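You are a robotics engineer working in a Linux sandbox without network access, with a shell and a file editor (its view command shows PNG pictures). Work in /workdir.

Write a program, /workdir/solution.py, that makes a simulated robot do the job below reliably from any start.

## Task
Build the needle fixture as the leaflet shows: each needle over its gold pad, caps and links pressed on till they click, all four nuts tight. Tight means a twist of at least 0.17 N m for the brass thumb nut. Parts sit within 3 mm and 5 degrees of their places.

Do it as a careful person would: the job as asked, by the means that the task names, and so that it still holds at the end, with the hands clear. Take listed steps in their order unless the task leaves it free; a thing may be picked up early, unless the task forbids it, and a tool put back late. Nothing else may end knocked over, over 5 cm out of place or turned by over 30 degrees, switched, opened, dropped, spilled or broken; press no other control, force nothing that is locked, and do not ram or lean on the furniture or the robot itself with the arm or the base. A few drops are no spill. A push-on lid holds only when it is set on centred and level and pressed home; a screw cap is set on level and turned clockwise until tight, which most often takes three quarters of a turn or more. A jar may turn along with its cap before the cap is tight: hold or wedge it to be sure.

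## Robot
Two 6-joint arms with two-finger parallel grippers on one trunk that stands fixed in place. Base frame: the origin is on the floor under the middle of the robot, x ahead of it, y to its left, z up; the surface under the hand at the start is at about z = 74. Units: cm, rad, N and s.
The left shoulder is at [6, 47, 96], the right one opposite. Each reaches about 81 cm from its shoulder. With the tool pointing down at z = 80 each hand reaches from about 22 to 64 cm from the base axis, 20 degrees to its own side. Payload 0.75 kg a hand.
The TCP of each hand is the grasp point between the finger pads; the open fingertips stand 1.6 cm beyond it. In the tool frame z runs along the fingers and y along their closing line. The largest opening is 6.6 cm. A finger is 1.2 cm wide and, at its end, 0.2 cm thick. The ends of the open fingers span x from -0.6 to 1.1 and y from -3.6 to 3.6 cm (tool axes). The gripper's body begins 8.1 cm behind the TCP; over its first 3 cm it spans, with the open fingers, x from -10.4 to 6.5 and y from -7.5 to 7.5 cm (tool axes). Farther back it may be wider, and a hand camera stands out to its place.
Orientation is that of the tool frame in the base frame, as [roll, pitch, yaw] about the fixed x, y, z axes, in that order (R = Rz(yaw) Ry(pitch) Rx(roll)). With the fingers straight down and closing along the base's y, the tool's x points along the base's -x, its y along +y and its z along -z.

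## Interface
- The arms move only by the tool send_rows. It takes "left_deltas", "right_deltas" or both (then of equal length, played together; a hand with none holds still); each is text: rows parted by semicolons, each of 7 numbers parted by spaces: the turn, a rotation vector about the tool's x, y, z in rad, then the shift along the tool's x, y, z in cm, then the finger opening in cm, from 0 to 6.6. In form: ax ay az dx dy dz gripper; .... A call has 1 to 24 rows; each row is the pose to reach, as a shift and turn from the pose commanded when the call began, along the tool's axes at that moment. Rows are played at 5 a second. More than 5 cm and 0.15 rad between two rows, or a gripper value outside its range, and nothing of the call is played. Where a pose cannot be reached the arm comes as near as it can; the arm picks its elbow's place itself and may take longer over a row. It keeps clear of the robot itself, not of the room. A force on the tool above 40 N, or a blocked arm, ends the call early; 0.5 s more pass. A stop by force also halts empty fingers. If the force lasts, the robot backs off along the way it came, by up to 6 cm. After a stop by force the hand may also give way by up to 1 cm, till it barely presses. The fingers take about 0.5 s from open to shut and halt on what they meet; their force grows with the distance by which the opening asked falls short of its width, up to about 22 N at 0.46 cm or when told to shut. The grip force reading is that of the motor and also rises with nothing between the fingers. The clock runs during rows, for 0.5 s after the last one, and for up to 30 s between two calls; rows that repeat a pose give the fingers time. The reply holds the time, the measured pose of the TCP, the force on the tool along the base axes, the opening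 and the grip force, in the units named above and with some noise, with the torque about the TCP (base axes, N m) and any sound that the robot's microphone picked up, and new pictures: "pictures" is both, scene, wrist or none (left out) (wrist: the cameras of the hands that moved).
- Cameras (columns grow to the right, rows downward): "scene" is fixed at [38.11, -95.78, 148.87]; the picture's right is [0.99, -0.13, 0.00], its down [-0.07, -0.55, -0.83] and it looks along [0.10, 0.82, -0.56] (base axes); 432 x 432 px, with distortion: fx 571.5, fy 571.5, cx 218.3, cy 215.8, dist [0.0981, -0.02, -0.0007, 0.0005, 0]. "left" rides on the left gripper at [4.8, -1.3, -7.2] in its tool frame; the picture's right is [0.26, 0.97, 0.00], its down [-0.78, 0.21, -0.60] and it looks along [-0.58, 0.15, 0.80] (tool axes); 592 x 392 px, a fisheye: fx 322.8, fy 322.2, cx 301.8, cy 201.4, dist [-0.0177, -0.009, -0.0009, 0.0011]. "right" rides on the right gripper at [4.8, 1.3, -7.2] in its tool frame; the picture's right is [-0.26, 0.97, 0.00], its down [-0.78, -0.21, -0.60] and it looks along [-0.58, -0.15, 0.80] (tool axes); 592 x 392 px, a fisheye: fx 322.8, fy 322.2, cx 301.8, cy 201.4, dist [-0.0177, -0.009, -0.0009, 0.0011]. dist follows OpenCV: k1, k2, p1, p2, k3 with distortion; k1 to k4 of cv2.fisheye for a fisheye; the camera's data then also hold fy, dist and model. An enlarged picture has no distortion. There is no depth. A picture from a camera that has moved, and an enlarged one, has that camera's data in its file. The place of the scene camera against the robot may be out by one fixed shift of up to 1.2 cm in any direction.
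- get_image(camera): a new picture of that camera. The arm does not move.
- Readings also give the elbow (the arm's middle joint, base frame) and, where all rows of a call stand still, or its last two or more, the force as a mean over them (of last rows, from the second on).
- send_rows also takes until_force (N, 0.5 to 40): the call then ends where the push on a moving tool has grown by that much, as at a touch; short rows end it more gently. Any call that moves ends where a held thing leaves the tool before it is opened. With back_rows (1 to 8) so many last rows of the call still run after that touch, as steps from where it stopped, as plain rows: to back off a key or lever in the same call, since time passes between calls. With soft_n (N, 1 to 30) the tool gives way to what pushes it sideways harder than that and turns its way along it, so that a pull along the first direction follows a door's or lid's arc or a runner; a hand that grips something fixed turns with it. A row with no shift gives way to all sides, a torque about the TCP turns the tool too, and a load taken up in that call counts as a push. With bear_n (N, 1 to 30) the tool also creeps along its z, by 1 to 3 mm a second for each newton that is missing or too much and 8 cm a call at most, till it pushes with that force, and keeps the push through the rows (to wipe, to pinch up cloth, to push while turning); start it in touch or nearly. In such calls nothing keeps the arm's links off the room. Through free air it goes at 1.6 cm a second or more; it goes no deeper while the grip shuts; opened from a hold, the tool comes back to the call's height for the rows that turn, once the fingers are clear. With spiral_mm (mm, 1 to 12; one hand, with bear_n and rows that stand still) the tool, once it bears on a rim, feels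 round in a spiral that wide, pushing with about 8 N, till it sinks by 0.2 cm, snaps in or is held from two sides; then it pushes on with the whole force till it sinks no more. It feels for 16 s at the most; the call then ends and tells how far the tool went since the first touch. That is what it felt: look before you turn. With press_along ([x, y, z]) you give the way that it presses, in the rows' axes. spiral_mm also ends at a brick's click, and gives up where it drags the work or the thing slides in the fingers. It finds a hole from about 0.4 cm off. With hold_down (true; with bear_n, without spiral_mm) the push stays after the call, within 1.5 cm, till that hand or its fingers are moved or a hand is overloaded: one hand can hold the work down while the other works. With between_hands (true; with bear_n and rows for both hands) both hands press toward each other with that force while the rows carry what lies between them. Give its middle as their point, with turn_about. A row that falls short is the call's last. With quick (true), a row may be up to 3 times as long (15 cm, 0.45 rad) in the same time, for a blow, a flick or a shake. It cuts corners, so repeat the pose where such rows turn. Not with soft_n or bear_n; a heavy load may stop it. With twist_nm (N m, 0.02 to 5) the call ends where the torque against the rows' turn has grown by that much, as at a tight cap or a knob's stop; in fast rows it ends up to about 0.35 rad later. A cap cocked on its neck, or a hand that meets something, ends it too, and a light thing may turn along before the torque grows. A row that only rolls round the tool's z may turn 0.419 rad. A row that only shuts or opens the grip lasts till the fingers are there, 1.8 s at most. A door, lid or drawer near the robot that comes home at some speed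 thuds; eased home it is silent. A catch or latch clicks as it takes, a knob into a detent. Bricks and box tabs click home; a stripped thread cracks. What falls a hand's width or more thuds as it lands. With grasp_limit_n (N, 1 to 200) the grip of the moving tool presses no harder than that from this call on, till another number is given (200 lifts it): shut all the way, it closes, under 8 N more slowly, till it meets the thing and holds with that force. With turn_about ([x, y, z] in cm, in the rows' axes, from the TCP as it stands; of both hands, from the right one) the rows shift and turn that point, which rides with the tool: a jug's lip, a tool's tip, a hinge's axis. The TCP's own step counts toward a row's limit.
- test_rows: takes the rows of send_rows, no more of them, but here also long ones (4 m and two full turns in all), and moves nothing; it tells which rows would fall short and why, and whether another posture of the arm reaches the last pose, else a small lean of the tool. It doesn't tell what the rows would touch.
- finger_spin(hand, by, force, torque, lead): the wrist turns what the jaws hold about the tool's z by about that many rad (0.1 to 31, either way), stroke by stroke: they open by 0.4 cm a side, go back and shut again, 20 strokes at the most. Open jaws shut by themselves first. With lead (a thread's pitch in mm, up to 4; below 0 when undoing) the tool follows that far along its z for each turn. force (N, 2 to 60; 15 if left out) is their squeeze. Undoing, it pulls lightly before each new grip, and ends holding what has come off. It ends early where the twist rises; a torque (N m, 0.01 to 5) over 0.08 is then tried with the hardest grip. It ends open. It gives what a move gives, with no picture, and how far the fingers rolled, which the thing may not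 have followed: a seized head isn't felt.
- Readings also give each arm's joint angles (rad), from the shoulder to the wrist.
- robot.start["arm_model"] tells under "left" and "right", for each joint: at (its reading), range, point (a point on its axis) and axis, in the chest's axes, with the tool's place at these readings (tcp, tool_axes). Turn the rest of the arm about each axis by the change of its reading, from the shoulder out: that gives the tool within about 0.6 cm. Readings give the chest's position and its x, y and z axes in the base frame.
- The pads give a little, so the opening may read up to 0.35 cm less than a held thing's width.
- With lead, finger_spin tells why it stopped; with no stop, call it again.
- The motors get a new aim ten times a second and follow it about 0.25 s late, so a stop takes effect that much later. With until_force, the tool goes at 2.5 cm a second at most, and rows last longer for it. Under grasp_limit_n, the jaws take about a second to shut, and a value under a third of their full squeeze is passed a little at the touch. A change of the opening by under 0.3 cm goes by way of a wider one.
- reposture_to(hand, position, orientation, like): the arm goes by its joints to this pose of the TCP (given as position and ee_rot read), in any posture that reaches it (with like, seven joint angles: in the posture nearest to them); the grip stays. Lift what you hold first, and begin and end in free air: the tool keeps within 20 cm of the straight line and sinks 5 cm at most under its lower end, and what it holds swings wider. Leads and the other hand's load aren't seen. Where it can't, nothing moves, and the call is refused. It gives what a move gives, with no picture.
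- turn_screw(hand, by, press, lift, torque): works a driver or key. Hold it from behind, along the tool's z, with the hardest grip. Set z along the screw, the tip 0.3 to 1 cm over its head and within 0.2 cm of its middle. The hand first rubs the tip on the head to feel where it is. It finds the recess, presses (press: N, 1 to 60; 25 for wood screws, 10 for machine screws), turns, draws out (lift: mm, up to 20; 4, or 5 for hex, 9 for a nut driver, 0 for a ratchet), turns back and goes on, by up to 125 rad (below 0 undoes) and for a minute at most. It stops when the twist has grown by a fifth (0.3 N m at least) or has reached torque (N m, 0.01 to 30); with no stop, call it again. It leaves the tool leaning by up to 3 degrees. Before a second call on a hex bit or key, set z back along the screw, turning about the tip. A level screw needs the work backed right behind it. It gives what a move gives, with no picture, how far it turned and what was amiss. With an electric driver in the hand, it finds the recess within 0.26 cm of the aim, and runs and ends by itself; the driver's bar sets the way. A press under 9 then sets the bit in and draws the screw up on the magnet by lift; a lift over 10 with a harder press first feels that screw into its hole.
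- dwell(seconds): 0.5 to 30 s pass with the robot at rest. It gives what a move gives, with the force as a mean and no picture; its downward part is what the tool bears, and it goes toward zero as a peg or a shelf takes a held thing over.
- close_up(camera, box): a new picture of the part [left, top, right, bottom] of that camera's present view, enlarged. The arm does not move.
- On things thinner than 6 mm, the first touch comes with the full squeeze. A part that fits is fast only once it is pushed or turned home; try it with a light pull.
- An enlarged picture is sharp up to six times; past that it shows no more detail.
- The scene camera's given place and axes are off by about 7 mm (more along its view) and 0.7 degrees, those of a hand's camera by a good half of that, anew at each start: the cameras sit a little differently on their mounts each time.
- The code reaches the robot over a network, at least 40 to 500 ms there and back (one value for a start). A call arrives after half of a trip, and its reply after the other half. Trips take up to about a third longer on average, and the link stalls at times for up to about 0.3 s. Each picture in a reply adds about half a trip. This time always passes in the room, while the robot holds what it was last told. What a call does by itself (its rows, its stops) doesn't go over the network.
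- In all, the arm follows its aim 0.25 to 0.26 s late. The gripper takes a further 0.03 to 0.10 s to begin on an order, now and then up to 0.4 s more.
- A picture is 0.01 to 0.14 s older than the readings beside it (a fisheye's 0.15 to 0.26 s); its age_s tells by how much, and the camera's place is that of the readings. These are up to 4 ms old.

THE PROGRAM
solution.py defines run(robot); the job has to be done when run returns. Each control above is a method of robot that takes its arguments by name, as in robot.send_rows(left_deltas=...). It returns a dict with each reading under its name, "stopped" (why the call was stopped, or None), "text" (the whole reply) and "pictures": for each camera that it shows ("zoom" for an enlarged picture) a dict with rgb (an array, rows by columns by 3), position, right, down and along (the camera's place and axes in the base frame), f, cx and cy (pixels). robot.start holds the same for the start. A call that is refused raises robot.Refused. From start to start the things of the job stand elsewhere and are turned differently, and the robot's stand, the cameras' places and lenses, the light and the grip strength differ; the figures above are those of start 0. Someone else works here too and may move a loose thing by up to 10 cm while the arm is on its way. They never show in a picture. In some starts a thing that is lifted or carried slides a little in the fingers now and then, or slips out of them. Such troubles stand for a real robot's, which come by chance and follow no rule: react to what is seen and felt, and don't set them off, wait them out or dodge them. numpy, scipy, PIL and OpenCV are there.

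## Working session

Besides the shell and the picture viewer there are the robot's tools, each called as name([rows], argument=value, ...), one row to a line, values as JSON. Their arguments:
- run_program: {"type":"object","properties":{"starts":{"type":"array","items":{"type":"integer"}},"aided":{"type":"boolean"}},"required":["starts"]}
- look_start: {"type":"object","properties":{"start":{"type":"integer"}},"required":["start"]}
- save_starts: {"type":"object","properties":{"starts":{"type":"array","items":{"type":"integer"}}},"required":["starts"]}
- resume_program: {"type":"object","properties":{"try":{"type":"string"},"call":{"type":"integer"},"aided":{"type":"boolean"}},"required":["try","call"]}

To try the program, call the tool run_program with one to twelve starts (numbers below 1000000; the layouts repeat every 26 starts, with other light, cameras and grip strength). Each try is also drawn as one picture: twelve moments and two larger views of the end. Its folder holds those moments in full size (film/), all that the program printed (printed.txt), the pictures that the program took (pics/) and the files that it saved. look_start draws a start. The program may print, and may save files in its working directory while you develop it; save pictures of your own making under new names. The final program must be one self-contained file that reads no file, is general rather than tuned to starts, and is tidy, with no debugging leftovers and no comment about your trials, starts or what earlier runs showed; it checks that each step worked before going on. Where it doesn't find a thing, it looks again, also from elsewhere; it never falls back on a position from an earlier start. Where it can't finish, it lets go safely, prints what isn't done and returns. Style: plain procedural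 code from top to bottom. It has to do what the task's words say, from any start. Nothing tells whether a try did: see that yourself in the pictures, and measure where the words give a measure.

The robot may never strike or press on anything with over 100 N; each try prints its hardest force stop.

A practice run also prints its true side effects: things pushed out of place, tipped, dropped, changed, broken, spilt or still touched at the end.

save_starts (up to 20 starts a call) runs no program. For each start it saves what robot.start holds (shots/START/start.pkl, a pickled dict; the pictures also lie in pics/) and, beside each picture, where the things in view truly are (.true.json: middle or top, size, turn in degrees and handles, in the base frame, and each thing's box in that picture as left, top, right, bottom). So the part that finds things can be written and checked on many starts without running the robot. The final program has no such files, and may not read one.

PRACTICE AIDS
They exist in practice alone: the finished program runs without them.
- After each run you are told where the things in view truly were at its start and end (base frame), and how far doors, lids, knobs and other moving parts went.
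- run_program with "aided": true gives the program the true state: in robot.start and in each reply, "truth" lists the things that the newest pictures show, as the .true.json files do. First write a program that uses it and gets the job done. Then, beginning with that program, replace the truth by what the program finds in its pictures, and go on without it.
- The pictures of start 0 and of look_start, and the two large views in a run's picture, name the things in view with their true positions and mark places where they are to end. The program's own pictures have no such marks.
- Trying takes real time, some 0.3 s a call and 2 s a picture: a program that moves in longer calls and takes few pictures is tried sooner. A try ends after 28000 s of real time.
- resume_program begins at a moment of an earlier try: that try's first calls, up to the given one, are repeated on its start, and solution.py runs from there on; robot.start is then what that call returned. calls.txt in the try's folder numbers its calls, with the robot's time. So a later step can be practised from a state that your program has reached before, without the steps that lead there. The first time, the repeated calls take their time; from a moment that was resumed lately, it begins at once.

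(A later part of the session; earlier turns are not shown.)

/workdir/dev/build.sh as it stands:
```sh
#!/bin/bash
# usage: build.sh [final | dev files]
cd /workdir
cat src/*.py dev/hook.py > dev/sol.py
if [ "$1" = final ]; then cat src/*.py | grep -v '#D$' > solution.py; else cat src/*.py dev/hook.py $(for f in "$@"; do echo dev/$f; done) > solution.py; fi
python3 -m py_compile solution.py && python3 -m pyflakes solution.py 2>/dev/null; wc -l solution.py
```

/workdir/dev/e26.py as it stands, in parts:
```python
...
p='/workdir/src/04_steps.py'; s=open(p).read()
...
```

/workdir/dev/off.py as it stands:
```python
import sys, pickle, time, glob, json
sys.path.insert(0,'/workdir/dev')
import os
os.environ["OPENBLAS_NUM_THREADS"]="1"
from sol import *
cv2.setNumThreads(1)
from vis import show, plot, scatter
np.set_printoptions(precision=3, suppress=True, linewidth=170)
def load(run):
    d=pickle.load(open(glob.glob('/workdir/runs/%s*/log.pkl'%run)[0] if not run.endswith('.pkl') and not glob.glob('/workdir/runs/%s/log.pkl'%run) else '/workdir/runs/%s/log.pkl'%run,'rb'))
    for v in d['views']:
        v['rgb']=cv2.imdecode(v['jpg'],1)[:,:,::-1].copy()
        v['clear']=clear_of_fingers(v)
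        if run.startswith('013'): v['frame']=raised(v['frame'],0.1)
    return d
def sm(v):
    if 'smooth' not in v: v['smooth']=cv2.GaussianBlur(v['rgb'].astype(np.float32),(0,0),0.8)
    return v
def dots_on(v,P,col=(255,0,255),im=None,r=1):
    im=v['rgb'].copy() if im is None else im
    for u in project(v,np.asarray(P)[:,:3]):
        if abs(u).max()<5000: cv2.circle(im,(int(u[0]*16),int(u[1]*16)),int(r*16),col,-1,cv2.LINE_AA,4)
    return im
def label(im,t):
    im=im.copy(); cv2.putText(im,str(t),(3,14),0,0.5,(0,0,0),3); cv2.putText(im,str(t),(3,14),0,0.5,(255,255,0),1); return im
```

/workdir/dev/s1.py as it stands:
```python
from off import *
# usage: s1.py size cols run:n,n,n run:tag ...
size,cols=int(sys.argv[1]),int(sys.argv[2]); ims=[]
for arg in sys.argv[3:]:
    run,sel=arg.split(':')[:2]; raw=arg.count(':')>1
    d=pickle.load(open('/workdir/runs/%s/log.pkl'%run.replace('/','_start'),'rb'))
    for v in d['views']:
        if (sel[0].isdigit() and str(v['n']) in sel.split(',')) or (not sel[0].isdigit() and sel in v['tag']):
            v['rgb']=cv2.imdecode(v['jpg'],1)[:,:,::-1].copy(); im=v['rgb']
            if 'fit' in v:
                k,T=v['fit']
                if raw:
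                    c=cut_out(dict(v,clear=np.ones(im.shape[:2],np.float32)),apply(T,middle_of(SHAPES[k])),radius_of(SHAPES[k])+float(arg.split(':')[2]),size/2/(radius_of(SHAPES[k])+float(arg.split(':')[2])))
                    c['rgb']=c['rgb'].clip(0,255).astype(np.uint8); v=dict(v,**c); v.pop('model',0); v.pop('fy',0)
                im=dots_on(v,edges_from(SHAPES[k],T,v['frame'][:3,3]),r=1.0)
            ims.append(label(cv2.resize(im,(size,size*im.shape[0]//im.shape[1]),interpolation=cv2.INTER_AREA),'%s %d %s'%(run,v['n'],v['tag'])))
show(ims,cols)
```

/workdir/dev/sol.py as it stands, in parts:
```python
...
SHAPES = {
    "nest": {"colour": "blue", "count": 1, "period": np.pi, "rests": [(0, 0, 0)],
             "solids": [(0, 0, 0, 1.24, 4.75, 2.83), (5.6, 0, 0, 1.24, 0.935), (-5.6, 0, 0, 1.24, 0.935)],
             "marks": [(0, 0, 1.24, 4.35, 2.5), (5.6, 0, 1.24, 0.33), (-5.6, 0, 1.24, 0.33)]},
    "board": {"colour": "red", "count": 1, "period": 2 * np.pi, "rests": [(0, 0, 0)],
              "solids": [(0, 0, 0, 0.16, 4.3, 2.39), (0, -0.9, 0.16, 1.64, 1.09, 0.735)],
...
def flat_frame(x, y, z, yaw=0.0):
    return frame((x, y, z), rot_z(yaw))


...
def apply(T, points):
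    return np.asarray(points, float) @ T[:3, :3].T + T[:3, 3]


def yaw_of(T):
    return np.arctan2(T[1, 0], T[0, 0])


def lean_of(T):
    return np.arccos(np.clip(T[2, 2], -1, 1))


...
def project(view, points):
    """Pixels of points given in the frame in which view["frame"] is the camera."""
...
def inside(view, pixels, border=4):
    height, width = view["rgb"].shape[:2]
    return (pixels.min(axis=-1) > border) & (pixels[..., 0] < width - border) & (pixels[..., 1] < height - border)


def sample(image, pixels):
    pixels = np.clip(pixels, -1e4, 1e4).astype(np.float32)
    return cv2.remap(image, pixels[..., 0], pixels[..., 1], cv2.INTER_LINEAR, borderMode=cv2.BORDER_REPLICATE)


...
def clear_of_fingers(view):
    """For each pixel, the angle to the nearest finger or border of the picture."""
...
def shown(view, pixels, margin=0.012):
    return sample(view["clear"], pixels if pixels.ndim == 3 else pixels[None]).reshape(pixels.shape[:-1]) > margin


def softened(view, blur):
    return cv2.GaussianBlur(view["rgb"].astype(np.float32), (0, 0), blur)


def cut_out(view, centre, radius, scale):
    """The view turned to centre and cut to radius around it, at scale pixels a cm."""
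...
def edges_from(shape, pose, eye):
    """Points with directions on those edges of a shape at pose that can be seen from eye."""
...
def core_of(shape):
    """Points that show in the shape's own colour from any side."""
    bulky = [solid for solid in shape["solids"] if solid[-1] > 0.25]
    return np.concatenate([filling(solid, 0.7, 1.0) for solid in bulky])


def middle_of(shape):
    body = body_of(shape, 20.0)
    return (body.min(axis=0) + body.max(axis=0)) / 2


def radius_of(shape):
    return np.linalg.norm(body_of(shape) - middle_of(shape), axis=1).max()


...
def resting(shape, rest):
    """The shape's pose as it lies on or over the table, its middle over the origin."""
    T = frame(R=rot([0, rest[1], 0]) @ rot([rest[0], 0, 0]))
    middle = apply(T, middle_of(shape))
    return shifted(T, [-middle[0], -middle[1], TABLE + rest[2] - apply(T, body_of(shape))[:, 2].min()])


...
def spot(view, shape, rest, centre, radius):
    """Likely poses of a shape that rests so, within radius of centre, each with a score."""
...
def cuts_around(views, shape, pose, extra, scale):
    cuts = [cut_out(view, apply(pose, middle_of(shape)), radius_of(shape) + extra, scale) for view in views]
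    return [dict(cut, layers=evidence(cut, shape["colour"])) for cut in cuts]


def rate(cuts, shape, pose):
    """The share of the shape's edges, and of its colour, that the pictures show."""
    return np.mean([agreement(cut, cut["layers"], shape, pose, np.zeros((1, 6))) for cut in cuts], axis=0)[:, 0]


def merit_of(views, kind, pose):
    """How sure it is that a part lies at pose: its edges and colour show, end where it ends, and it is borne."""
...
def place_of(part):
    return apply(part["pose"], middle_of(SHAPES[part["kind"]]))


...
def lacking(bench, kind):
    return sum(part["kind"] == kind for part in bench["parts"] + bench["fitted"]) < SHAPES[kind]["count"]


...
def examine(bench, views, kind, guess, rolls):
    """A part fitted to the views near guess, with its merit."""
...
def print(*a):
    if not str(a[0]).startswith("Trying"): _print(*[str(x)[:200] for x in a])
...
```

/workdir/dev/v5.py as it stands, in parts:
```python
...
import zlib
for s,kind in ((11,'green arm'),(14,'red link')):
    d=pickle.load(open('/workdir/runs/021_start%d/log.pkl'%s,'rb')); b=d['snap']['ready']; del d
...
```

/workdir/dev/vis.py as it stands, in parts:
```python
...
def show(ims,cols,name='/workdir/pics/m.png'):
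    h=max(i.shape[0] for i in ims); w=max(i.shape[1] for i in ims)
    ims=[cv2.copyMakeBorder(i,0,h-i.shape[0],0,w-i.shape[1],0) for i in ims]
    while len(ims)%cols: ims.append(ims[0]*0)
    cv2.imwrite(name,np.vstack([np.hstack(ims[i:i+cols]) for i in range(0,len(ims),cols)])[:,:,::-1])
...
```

```bash
cd /workdir/dev; python3 s1.py 400 4 021/7:35,36 021/17:29,30,39,40,37,38
```

```text
(no output)
```

View /workdir/pics/m.png

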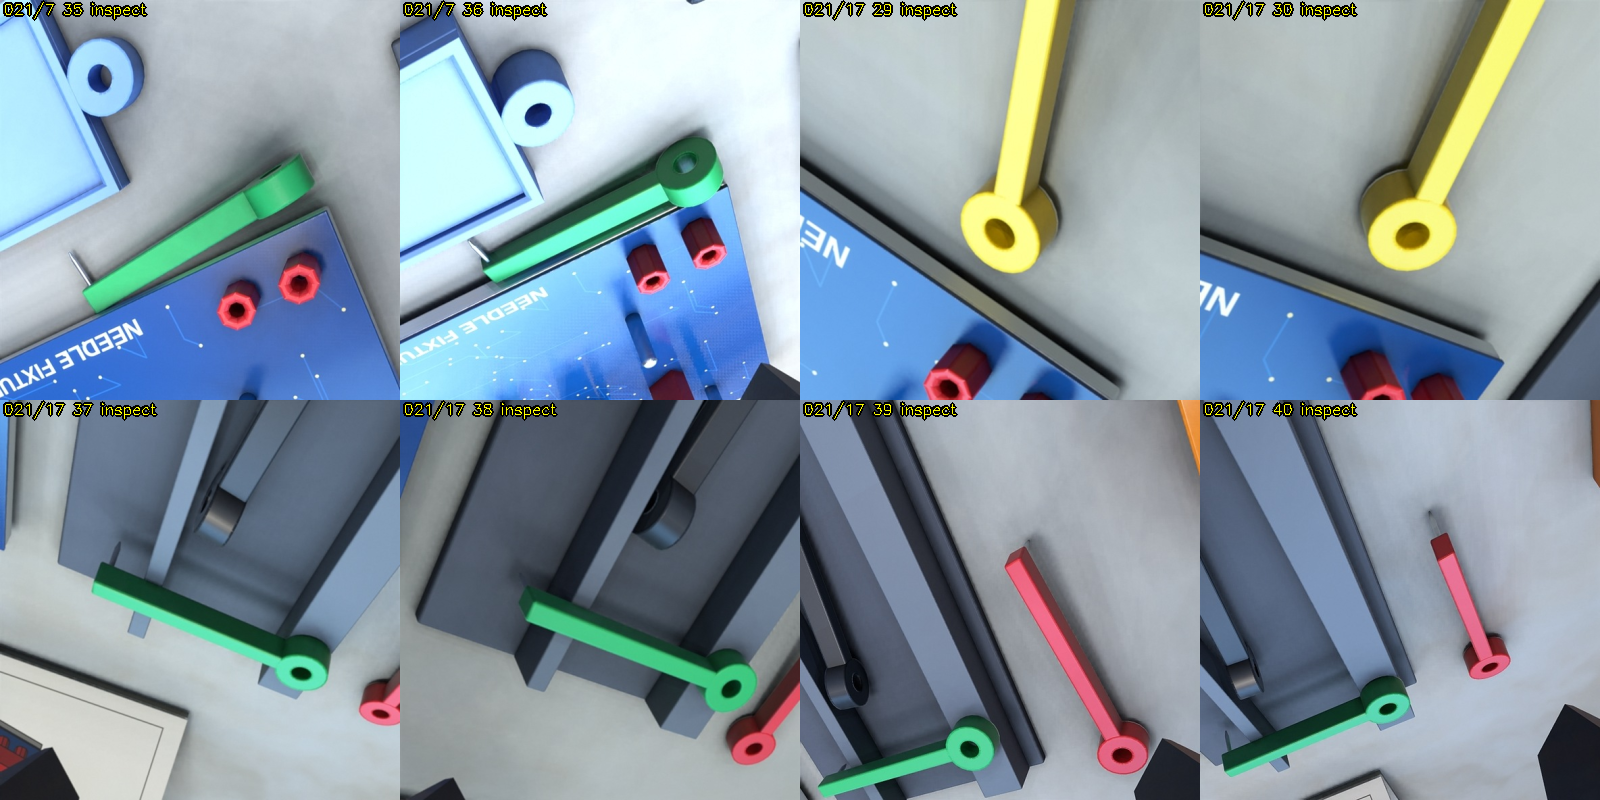

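```bash
cd /workdir/dev; ./build.sh >/dev/null; cat > w1.py <<'E'
from off import *
import sol
sol.note=lambda *a:None
d=load('021_start7'); V=d['views']; bench=d['snap']['ready']
views=[V[35],V[36]]
kind='green arm'; shape=SHAPES[kind]
ims=[]
rest=shape['rests'][2]
sp=sorted(spot(views[0],shape,rest,np.array([47.3,3.2,74.6]),2),key=lambda x:-x[0])
print([(round(s,2),p[:3,3].round(1)) for s,p in sp])
g=sp[0][1]
for k in range(3):
    f=examine(bench,views,kind,g,4)
    print(f['merit'],place_of(f),np.degrees(lean_of(f['pose'])),[merit_of([v],kind,f['pose']) for v in views])
    cuts=cuts_around(views,shape,f['pose'],0.8*radius_of(shape),22)
    print([rate([c],shape,f['pose']) for c in cuts])
    for v in views:
        ims.append(cv2.resize(dots_on(v,edges_from(shape,f['pose'],v['frame'][:3,3])),(500,500)))
show(ims,3)
print([v['rgb'].shape for v in views])
E
python3 w1.py
```

```text
[(np.float64(0.56), array([47.6,  0.5, 74.9])), (np.float64(0.31), array([48.2,  6.2, 74.9])), (np.float64(0.28), array([47.8, -1.6, 74.9])), (np.float64(0.15), array([48.2,  4.8, 74.9]))]
0.4694882673985366 [47.315  3.156 74.59 ] 88.16105010437644 [np.float64(0.4132501632586857), np.float64(0.5257263715383874)]
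[array([0.642, 1.   ]), array([0.697, 0.952])]
0.47017956954799756 [47.315  3.157 74.591] 88.14248464163985 [np.float64(0.41284786276057583), np.float64(0.5275112763354193)]
[array([0.641, 1.   ]), array([0.698, 0.952])]
0.4701792698075933 [47.318  3.158 74.586] 87.89030358125689 [np.float64(0.41583609307208924), np.float64(0.5245224465430972)]
[array([0.641, 1.   ]), array([0.692, 0.952])]
[(592, 592, 3), (592, 592, 3)]
```

View /workdir/pics/m.png

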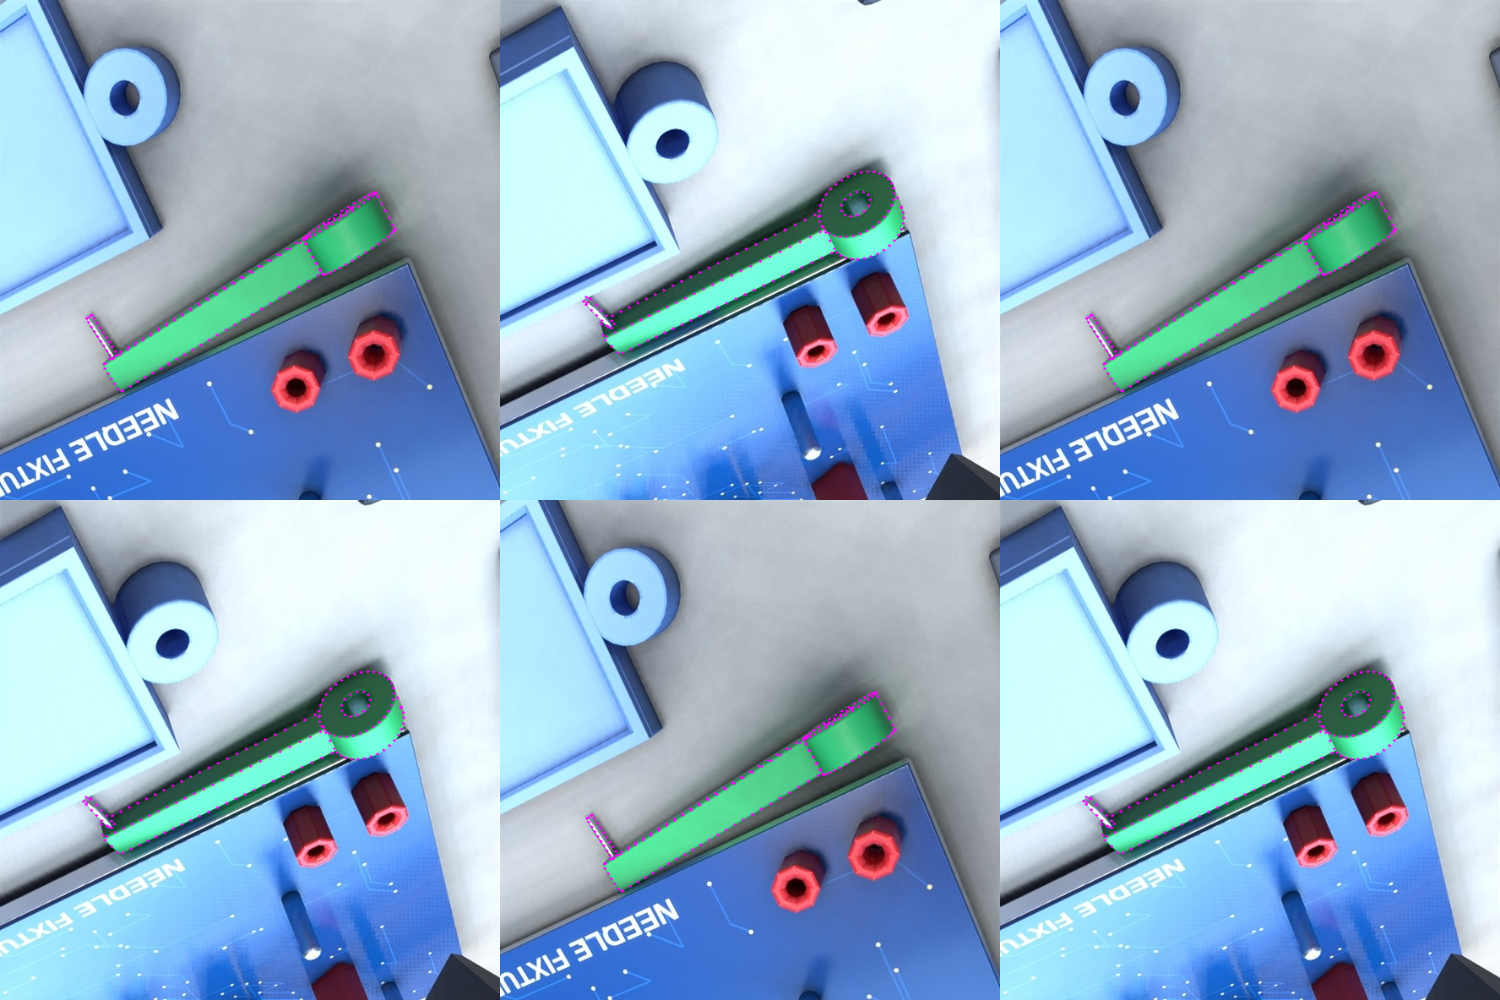

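```bash
cd /workdir/dev; cat > w2.py <<'E'
from off import *
import sol
sol.note=lambda *a:None
d=load('021_start17'); V=d['views']; bench=d['snap']['ready']
kind='black arm'; shape=SHAPES[kind]
c=np.array([48.8,-0.7,75.1])
S=[v for v in V if 'target' in v]
ims=[]
for v in S:
    if np.linalg.norm(v['target'][:2]-c[:2])<11:
        v['target']=np.r_[v['target'][:2],74]
        out=[]
        for ri,rest in enumerate(shape['rests']):
            sp=sorted(spot(v,shape,rest,v['target'],11),key=lambda x:-x[0])
            out.append([(round(float(s),2),apply(p,middle_of(shape))[:2].round(1).tolist(),int(np.degrees(yaw_of(p)))) for s,p in sp[:3]])
        print(v['n'],v['target'].round(0)); [print('   ',o) for o in out]
        cu=cut_out(v,c,8,30); ims.append(label(cu['rgb'].clip(0,255).astype(np.uint8),v['n']))
show(ims,3)
E
python3 w2.py
```

```text
16 [45. -3. 74.]
    [(0.57, [37.7, -11.3], -172), (0.49, [43.0, -7.3], 66), (0.48, [54.1, 2.8], -164)]
    [(0.56, [37.1, -11.1], -172), (0.53, [55.6, -0.5], -101), (0.51, [42.9, 2.0], -11)]
    [(0.65, [43.9, 2.0], -179), (0.65, [52.5, 3.0], 0), (0.6, [42.4, -9.7], 90)]
    [(0.55, [37.4, -11.1], -172), (0.44, [55.6, -0.1], -109), (0.43, [53.3, 2.2], -160)]
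17 [59. -3. 74.]
    [(0.6, [57.0, 0.4], -97), (0.54, [53.9, 5.4], 160), (0.51, [49.5, -2.1], -160)]
    [(0.57, [55.8, -0.5], -97), (0.56, [56.6, -0.6], -86), (0.51, [62.8, -14.1], 50)]
    [(0.71, [52.3, 3.4], 0), (0.65, [49.9, -0.5], -3), (0.65, [52.7, -1.8], 0)]
    [(0.5, [56.0, -0.0], -101), (0.48, [57.0, -0.0], -86), (0.48, [53.3, 4.8], 160)]
49 [45. -3. 74.]
    [(0.56, [37.7, -11.6], -168), (0.51, [42.7, -7.2], 70), (0.48, [54.1, 5.4], 160)]
    [(0.55, [37.4, -11.6], -168), (0.54, [53.9, 5.9], -172), (0.51, [55.6, -0.5], -101)]
    [(0.72, [43.9, 2.2], -179), (0.67, [52.5, 3.3], 0), (0.61, [43.7, -2.9], -179)]
    [(0.53, [37.5, -11.6], -168), (0.45, [55.6, 0.1], -109), (0.43, [54.7, 6.0], -168)]
50 [59. -3. 74.]
    [(0.6, [57.1, 0.8], -89), (0.57, [53.6, 6.0], 160), (0.55, [55.4, 6.6], -168)]
    [(0.58, [55.5, -0.5], -101), (0.57, [52.7, 4.4], 160), (0.54, [48.7, -1.5], 176)]
    [(0.73, [52.1, 3.5], 0), (0.64, [52.4, -1.5], 0), (0.6, [52.6, -0.8], -3)]
    [(0.5, [54.9, 5.6], -168), (0.49, [56.6, 0.1], -89), (0.48, [53.2, 5.0], 160)]
62 [49. -8. 74.]
    [(0.57, [42.4, -14.5], -74), (0.55, [56.8, -0.0], -101), (0.52, [49.2, -0.5], 172)]
    [(0.59, [42.1, -14.1], -74), (0.53, [55.7, -0.6], -97), (0.53, [56.6, -0.6], -86)]
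    [(0.67, [43.9, 1.9], -179), (0.65, [52.3, 2.9], 0), (0.64, [52.6, -1.1], -7)]
    [(0.48, [56.0, -0.2], -101), (0.47, [42.4, -14.1], -70), (0.44, [49.2, -2.4], -160)]
65 [49.  5. 74.]
    [(0.55, [57.0, -1.2], -93), (0.53, [53.6, 3.8], 160), (0.51, [53.5, 2.0], -172)]
    [(0.57, [52.6, 4.5], 160), (0.57, [55.7, -0.5], -97), (0.51, [54.2, -0.0], -121)]
    [(0.69, [43.9, 3.5], -179), (0.6, [52.7, -0.9], -11), (0.59, [48.9, -0.6], 172)]
    [(0.54, [53.2, 4.4], 156), (0.46, [56.6, -0.8], -89), (0.45, [52.9, 2.5], -172)]
75 [45. -3. 74.]
    [(0.55, [37.7, -11.6], -168), (0.49, [43.1, -7.4], 62), (0.48, [54.1, 5.3], 160)]
    [(0.55, [53.9, 5.9], -172), (0.54, [37.4, -11.6], -168), (0.49, [55.6, -0.5], -101)]
    [(0.71, [43.7, 2.2], -179), (0.67, [52.5, 3.2], 0), (0.62, [43.7, -3.0], -179)]
    [(0.52, [37.5, -11.6], -168), (0.46, [54.7, 6.0], -168), (0.43, [55.4, 0.1], -113)]
76 [59. -3. 74.]
    [(0.6, [56.7, 1.0], -97), (0.57, [53.6, 6.0], 160), (0.55, [55.4, 6.6], -168)]
    [(0.58, [55.5, -0.5], -101), (0.57, [48.7, -1.5], 176), (0.57, [52.7, 4.4], 160)]
    [(0.73, [52.1, 3.5], 0), (0.65, [52.4, -1.5], 0), (0.58, [50.6, 0.5], -3)]
    [(0.51, [54.9, 5.6], -168), (0.49, [56.6, 0.1], -89), (0.48, [53.2, 5.0], 160)]
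96 [49. -8. 74.]
    [(0.57, [42.4, -14.5], -74), (0.54, [56.8, -0.0], -101), (0.54, [57.5, -0.2], -89)]
    [(0.59, [42.3, -14.1], -70), (0.53, [55.7, -0.6], -97), (0.52, [56.5, -0.6], -86)]
    [(0.66, [43.6, 1.9], -179), (0.65, [52.6, -1.1], -7), (0.65, [52.3, 2.9], 0)]
    [(0.47, [56.0, -0.2], -101), (0.47, [42.4, -14.1], -70), (0.44, [56.3, -10.1], 160)]
99 [49.  5. 74.]
    [(0.59, [53.8, 4.1], 156), (0.55, [57.2, -1.2], -89), (0.53, [53.5, 2.0], -172)]
    [(0.59, [56.0, -0.5], -93), (0.57, [52.7, 4.5], 160), (0.51, [54.5, -0.0], -117)]
    [(0.68, [43.9, 3.5], -179), (0.6, [48.9, -0.6], 172), (0.59, [52.9, -0.9], -11)]
    [(0.47, [53.0, 2.5], -172), (0.47, [56.4, -0.8], -93), (0.44, [53.2, 4.2], 160)]
```

View /workdir/pics/m.png

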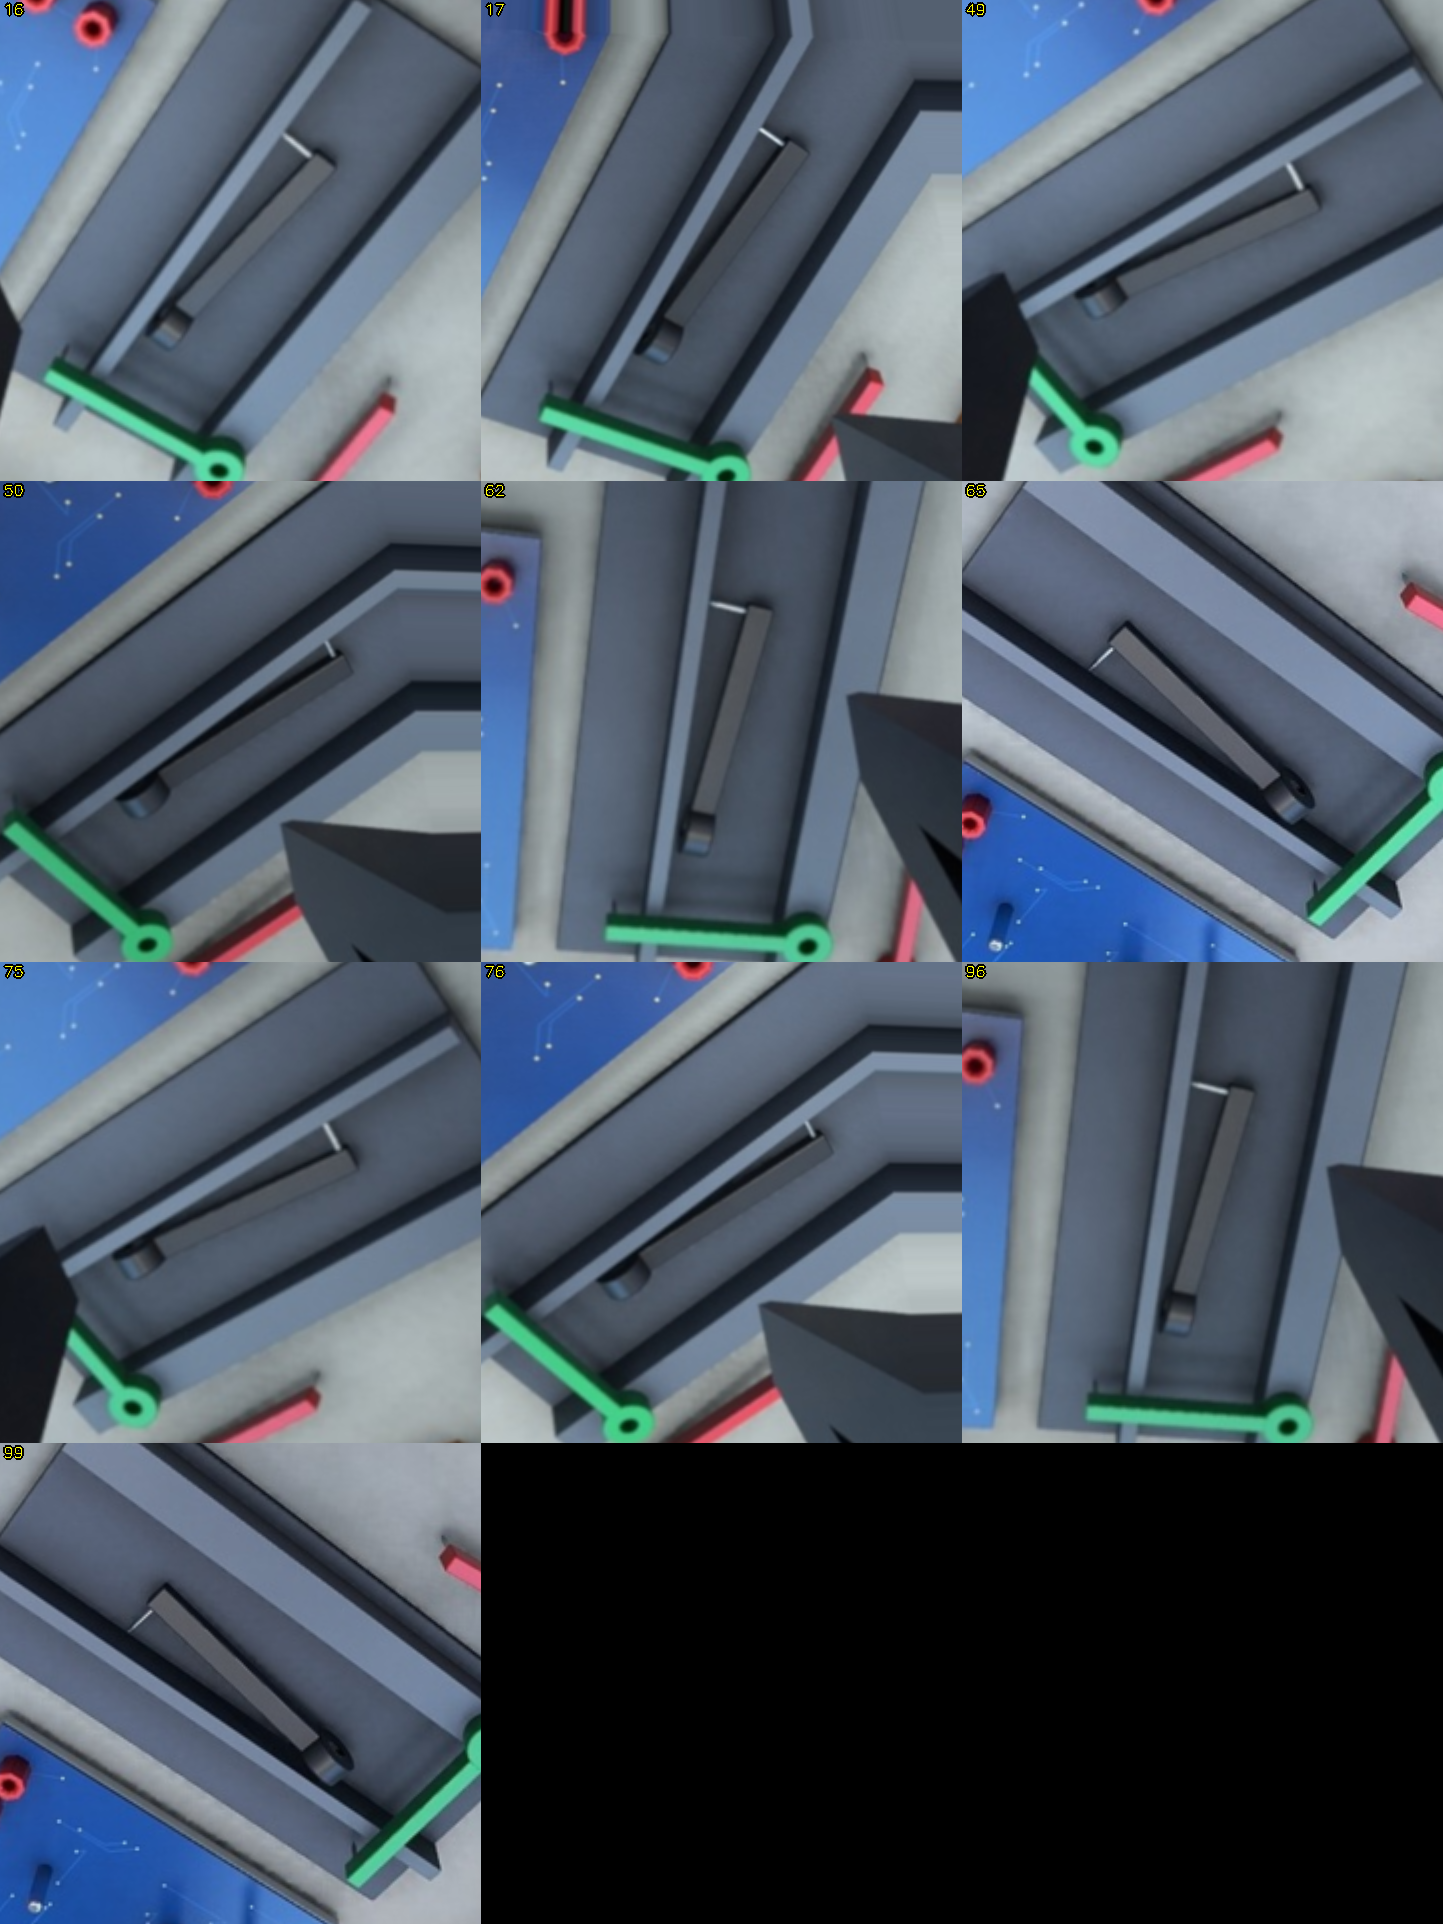

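```bash
cd /workdir/dev; cat > w3.py <<'E'
from off import *
import sol
sol.note=lambda *a:None
d=load('021_start17'); V=d['views']; bench=d['snap']['ready']
kind='black arm'; shape=SHAPES[kind]
ims=[]
g=flat_frame(48.9,-0.6,0,np.radians(172))@resting(shape,shape['rests'][2])
g2=flat_frame(49.9,-0.5,0,np.radians(-3))@resting(shape,shape['rests'][2])
for a,b in ((16,17),(17,16),(62,65),(65,62),(49,50)):
  for gg in (g,g2):
    views=[V[a],V[b]]
    f=examine(bench,views,kind,gg,2)
    cuts=cuts_around(views,shape,f['pose'],0.8*radius_of(shape),22)
    print(a,b,'%.2f'%f['merit'],place_of(f).round(1),int(np.degrees(yaw_of(f['pose']))),int(np.degrees(lean_of(f['pose']))),[round(merit_of([v],kind,f['pose']),2) for v in views],[rate([c],shape,f['pose']).round(2) for c in cuts])
    cu=cut_out(views[0],np.array([48.8,-0.7,75.1]),7,28); cu['rgb']=cu['rgb'].clip(0,255).astype(np.uint8)
    ims.append(label(dots_on(cu,edges_from(shape,f['pose'],cu['frame'][:3,3])),a))
show(ims,4)
for n in (16,62,65):
    v=V[n]
    for nm,p in (('arm',[48.8,-0.7,75.4]),('floor',[48.8,0.9,74.3]),('floor2',[48,-5,74.3]),('rail',[48,3.5,75.5]),('table',[42,8,74])):
        c=np.log(sample(softened(v,1),project(v,[p])[None])[0,0]+10); print(n,nm,(c-c[1]).round(2),c.max().round(2))
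print([a['table'] for a in bench['arms']])
E
python3 w3.py
```

```text
16 17 0.46 [49.  -1.1 75.1] 171 90 [np.float64(0.49), np.float64(0.44)] [array([0.56, 0.98]), array([0.51, 0.95])]
16 17 0.46 [49.  -1.1 75.1] 171 91 [np.float64(0.48), np.float64(0.44)] [array([0.56, 0.98]), array([0.5 , 0.95])]
17 16 0.46 [49.  -1.1 75.1] 171 91 [np.float64(0.44), np.float64(0.48)] [array([0.5 , 0.95]), array([0.56, 0.98])]
17 16 0.46 [49.  -1.2 75.1] 171 91 [np.float64(0.44), np.float64(0.48)] [array([0.5 , 0.95]), array([0.56, 0.98])]
62 65 0.50 [49.  -1.1 75. ] 171 91 [np.float64(0.41), np.float64(0.59)] [array([0.49, 0.96]), array([0.61, 0.99])]
62 65 0.50 [49.  -1.1 75. ] 171 91 [np.float64(0.41), np.float64(0.59)] [array([0.48, 0.96]), array([0.61, 0.99])]
65 62 0.50 [49.  -1.1 75. ] 171 91 [np.float64(0.58), np.float64(0.42)] [array([0.61, 0.99]), array([0.49, 0.96])]
65 62 0.50 [49.  -1.1 75. ] 171 91 [np.float64(0.58), np.float64(0.41)] [array([0.61, 0.99]), array([0.49, 0.96])]
49 50 0.41 [49.1 -1.1 75.1] 172 87 [np.float64(0.4), np.float64(0.42)] [array([0.49, 0.95]), array([0.45, 0.9 ])]
49 50 0.44 [49.1 -1.  75.1] 173 69 [np.float64(0.47), np.float64(0.41)] [array([0.46, 0.99]), array([0.48, 0.96])]
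16 arm [-0.07  0.    0.07] 4.8
16 floor [-0.12  0.    0.14] 4.86
16 floor2 [-0.12  0.    0.16] 5.03
16 rail [-0.14  0.    0.15] 5.18
16 table [-0.06  0.    0.01] 5.24
62 arm [-0.05  0.    0.04] 4.64
62 floor [-0.1   0.    0.15] 4.66
62 floor2 [-0.11  0.    0.14] 4.85
62 rail [-0.15  0.    0.16] 4.59
62 table [-0.05  0.    0.01] 5.25
65 arm [-0.03  0.    0.09] 4.78
65 floor [-0.1   0.    0.17] 4.86
65 floor2 [-0.1   0.    0.19] 5.02
65 rail [-0.1   0.    0.16] 5.17
65 table [-0.05  0.    0.05] 5.31
[array([5.252, 5.303, 5.313]), array([5.263, 5.313, 5.361])]
```

View /workdir/pics/m.png

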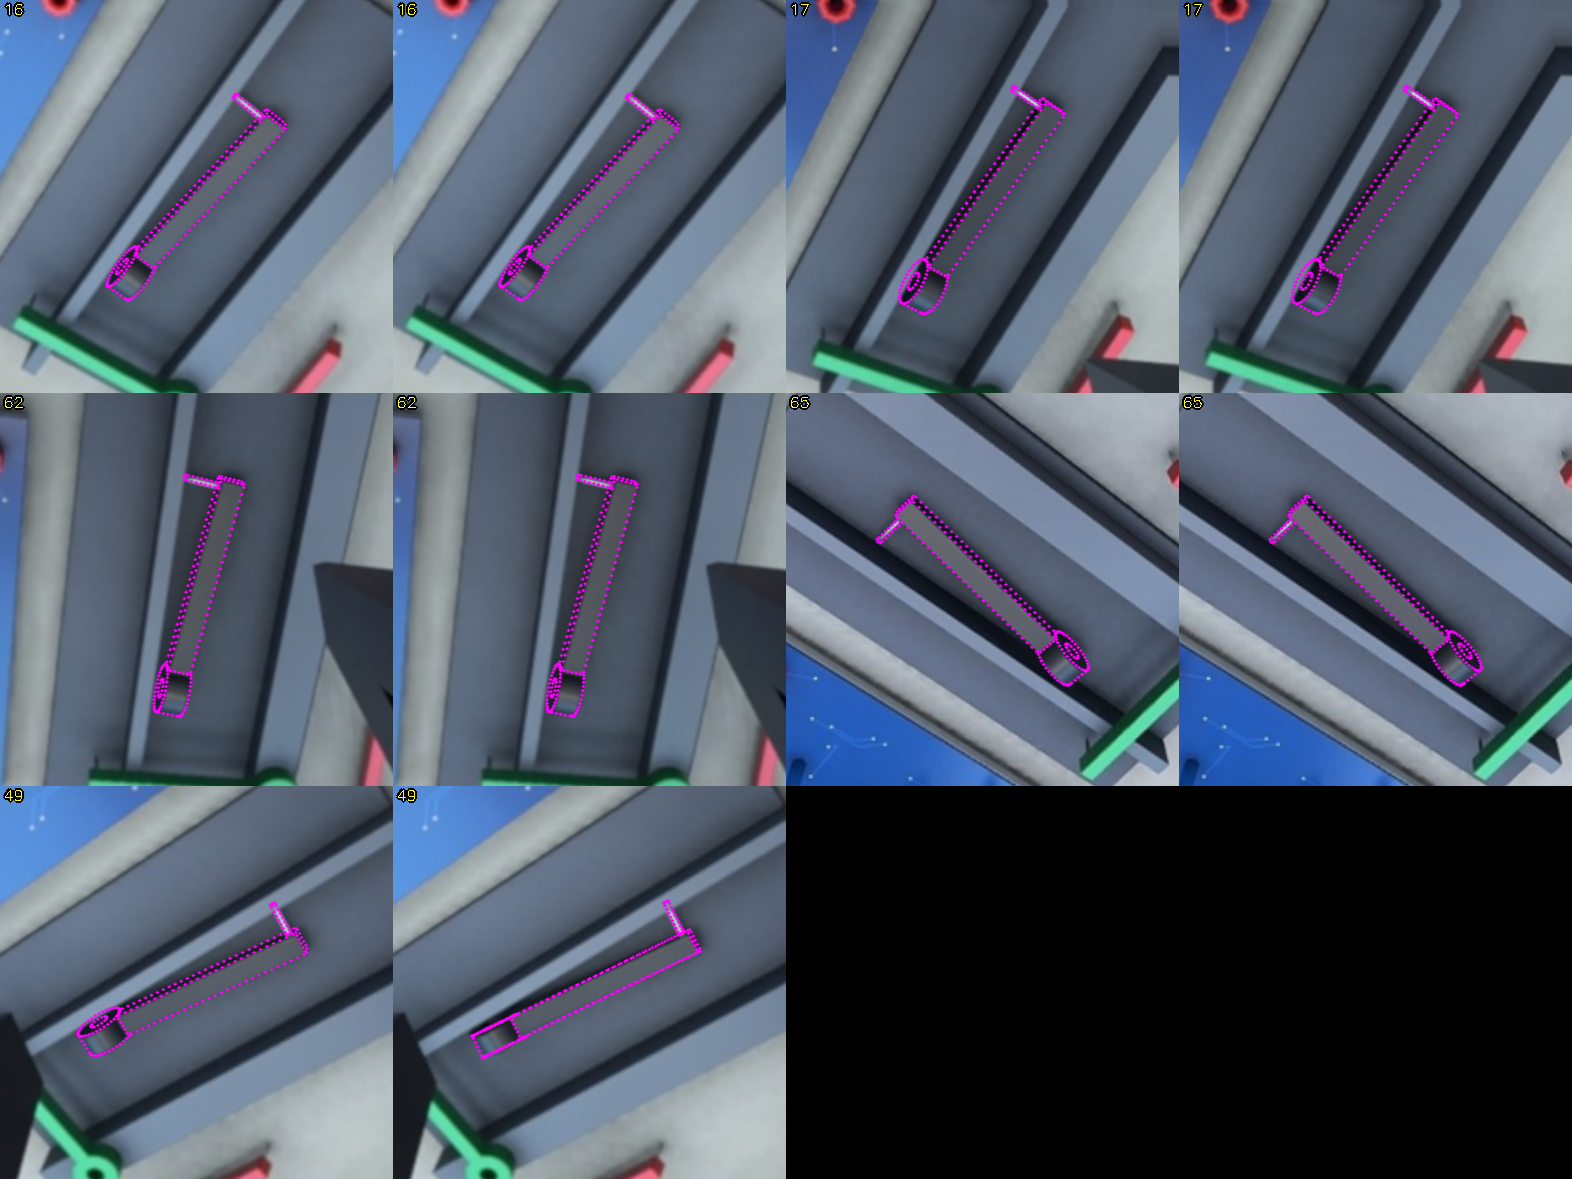

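```bash
cd /workdir/dev; cat > w4.py <<'E'
from off import *
import sol
for f in sorted(glob.glob('/workdir/runs/02[01]_*/log.pkl')):
    d=pickle.load(open(f,'rb')); bench=d['snap'].get('ready') or d['bench']
    tab={a['side']:a['table']-a['table'][1] for a in bench['arms']}
    s=f.split('/')[-2]+' tab R %s L %s '%(tab['right'][[0,2]].round(2),tab['left'][[0,2]].round(2))
    for kind in ('black arm','black link'):
        P=[p for p in bench['parts'] if p['kind']==kind]
        if not P: continue
        core=apply(P[0]['pose'],core_of(SHAPES[kind])); cs=[]
        for v in d['views'][:60]:
            if v['tag'] not in ('survey','inspect'): continue
            v['rgb']=cv2.imdecode(v['jpg'],1)[:,:,::-1].copy()
            px=project(v,core)
            if not inside(v,px).all(): continue
            v['clear']=clear_of_fingers(v)
            if not shown(v,px).all(): continue
            c=np.log(sample(softened(v,1),px[None])[0]+10)-tab[v['side']]
            cs.append(np.median(c[:,2]-c[:,0]))
        s+=' | %s %s'%(kind[6:],np.round(cs,2))
    print(s)
E
python3 w4.py
```

```text
020_start0 tab R [-0.04  0.03] L [-0.03  0.03]  | arm [-0.02  0.13  0.2   0.06  0.12] | link [0.05 0.13 0.12]
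020_start1 tab R [-0.07  0.02] L [-0.05 -0.01]  | arm [0.07 0.17 0.28 0.32 0.1  0.32] | link [ 0.07  0.06 -0.08 -0.07 -0.  ]
020_start12 tab R [-0.08  0.04] L [-0.05  0.03]  | arm [0.08 0.23 0.3  0.11 0.22 0.27 0.29] | link [0.1  0.05 0.17]
020_start13 tab R [-0.02 -0.01] L [ 0.01 -0.03]  | arm [0.19 0.27 0.16 0.13] | link [0.08 0.08 0.15 0.12 0.07 0.07 0.1 ]
020_start3 tab R [-0.   -0.02] L [-0.03  0.  ]  | arm [0.11 0.13 0.05 0.03 0.21 0.09 0.13] | link [0.11 0.22 0.05 0.06]
020_start4 tab R [-0.04 -0.02] L [-0.02 -0.01]  | arm [0.19 0.18 0.14 0.17 0.13] | link [0.05 0.16 0.16]
020_start5 tab R [-0.04 -0.01] L [-0.04  0.01]  | arm [0.18 0.21 0.26 0.17 0.12] | link [0.05]
020_start9 tab R [-0.03  0.  ] L [-0.05  0.01]  | arm [-0.02  0.29  0.02  0.28] | link [0.06 0.19 0.12 0.05 0.05 0.14 0.04]
021_start10 tab R [-0.04  0.  ] L [-0.06  0.01]  | arm [0.21 0.13 0.22 0.13 0.17 0.21] | link [0.07 0.1  0.09]
021_start11 tab R [-0.09  0.02] L [-0.05  0.01]  | arm [0.21 0.16 0.23 0.18 0.21 0.03 0.04 0.03 0.02] | link [0.11 0.1  0.11 0.17 0.15 0.15 0.14]
021_start14 tab R [-0.02  0.  ] L [-0.04  0.02]  | arm [0.14 0.3  0.07 0.28] | link [0.03 0.17 0.16 0.07]
021_start15 tab R [-0.  0.] L [-0.05  0.04]  | arm [0.42 0.35 0.35 0.4  0.12 0.44 0.14 0.33 0.35 0.4  0.12 0.56] | link [0.16 0.05 0.11 0.15 0.09 0.17 0.12 0.14 0.18]
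021_start17 tab R [-0.05  0.01] L [-0.05  0.05]  | link [0.2  0.16 0.08 0.2  0.1  0.18 0.11 0.12]
021_start2 tab R [0.01 0.01] L [-0.03  0.03]  | arm [0.24 0.23 0.21 0.22 0.26 0.19 0.23 0.2 ] | link [0.08 0.16 0.02 0.32 0.16]
021_start6 tab R [-0.01 -0.01] L [-0.07  0.05]  | arm [0.01 0.22 0.19 0.3  0.05 0.36] | link [0.07 0.05]
021_start7 tab R [-0.03  0.02] L [-0.04  0.03]  | arm [0.21 0.1  0.2  0.3  0.05 0.22 0.22 0.16 0.29 0.13 0.11] | link [0.06 0.13 0.1  0.18 0.16 0.04 0.09 0.07 0.09 0.17 0.15 0.15 0.12 0.06]
021_start8 tab R [-0.07  0.  ] L [-0.   -0.01]  | arm [0.18 0.2  0.29 0.06 0.22] | link [0.13 0.05 0.17 0.26 0.16 0.04 0.17 0.21 0.25]
```

```bash
cd /workdir/dev; cat > w5.py <<'E'
from off import *
import sol
for f in sorted(glob.glob('/workdir/runs/02[01]_*/log.pkl')):
    d=pickle.load(open(f,'rb')); bench=d['snap'].get('ready') or d['bench']
    print(f.split('/')[-2],[k for k in SHAPES if lacking(dict(bench,fitted=[]),k)], 'low:',[(p['kind'],round(float(p['merit']),2)) for p in bench['parts'] if p.get('merit',1)<0.68])
d=load('021_start17'); bench=d['snap']['ready']
print([(p['kind'],place_of(p).round(1).tolist()) for p in bench['parts'] if p['kind']=='nut'])
print([(t['name'],t['centre']) for t in d['truth']])
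show([label(cv2.resize(v['rgb'],(400,400)),v['n']) for v in d['views'] if 'target' in v][:13],5)
E
python3 w5.py
```

```text
020_start0 [] low: []
020_start1 [] low: [('black link', 0.67)]
020_start12 [] low: [('red link', 0.66), ('black link', 0.65), ('green arm', 0.67)]
020_start13 [] low: [('red link', 0.67), ('black link', 0.59)]
020_start3 [] low: [('black link', 0.65)]
020_start4 [] low: [('red link', 0.59)]
020_start5 [] low: []
020_start9 [] low: [('black link', 0.6), ('yellow arm', 0.67), ('black arm', 0.67)]
021_start10 [] low: [('red link', 0.66), ('black arm', 0.68)]
021_start11 [] low: []
021_start14 [] low: [('red link', 0.67)]
021_start15 [] low: [('black link', 0.66)]
021_start17 ['black arm'] low: [('black link', 0.63)]
021_start2 [] low: [('red link', 0.67), ('black link', 0.63), ('black arm', 0.59)]
021_start6 [] low: []
021_start7 ['green arm'] low: []
021_start8 [] low: [('black link', 0.62)]
[('nut', [30.3, -15.0, 74.9]), ('nut', [55.1, -39.1, 74.9]), ('nut', [36.4, -16.5, 74.9]), ('nut', [61.3, -17.2, 74.9])]
[('fixture base', [50.5, -16.5, 76.5]), ('board nest', [32.7, -38.2, 74.6]), ('red test board', [32.3, -25.2, 74.8]), ('steel pillar', [61.2, -11.1, 75.2]), ('red needle arm', [55.0, 7.8, 74.5]), ('st
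```

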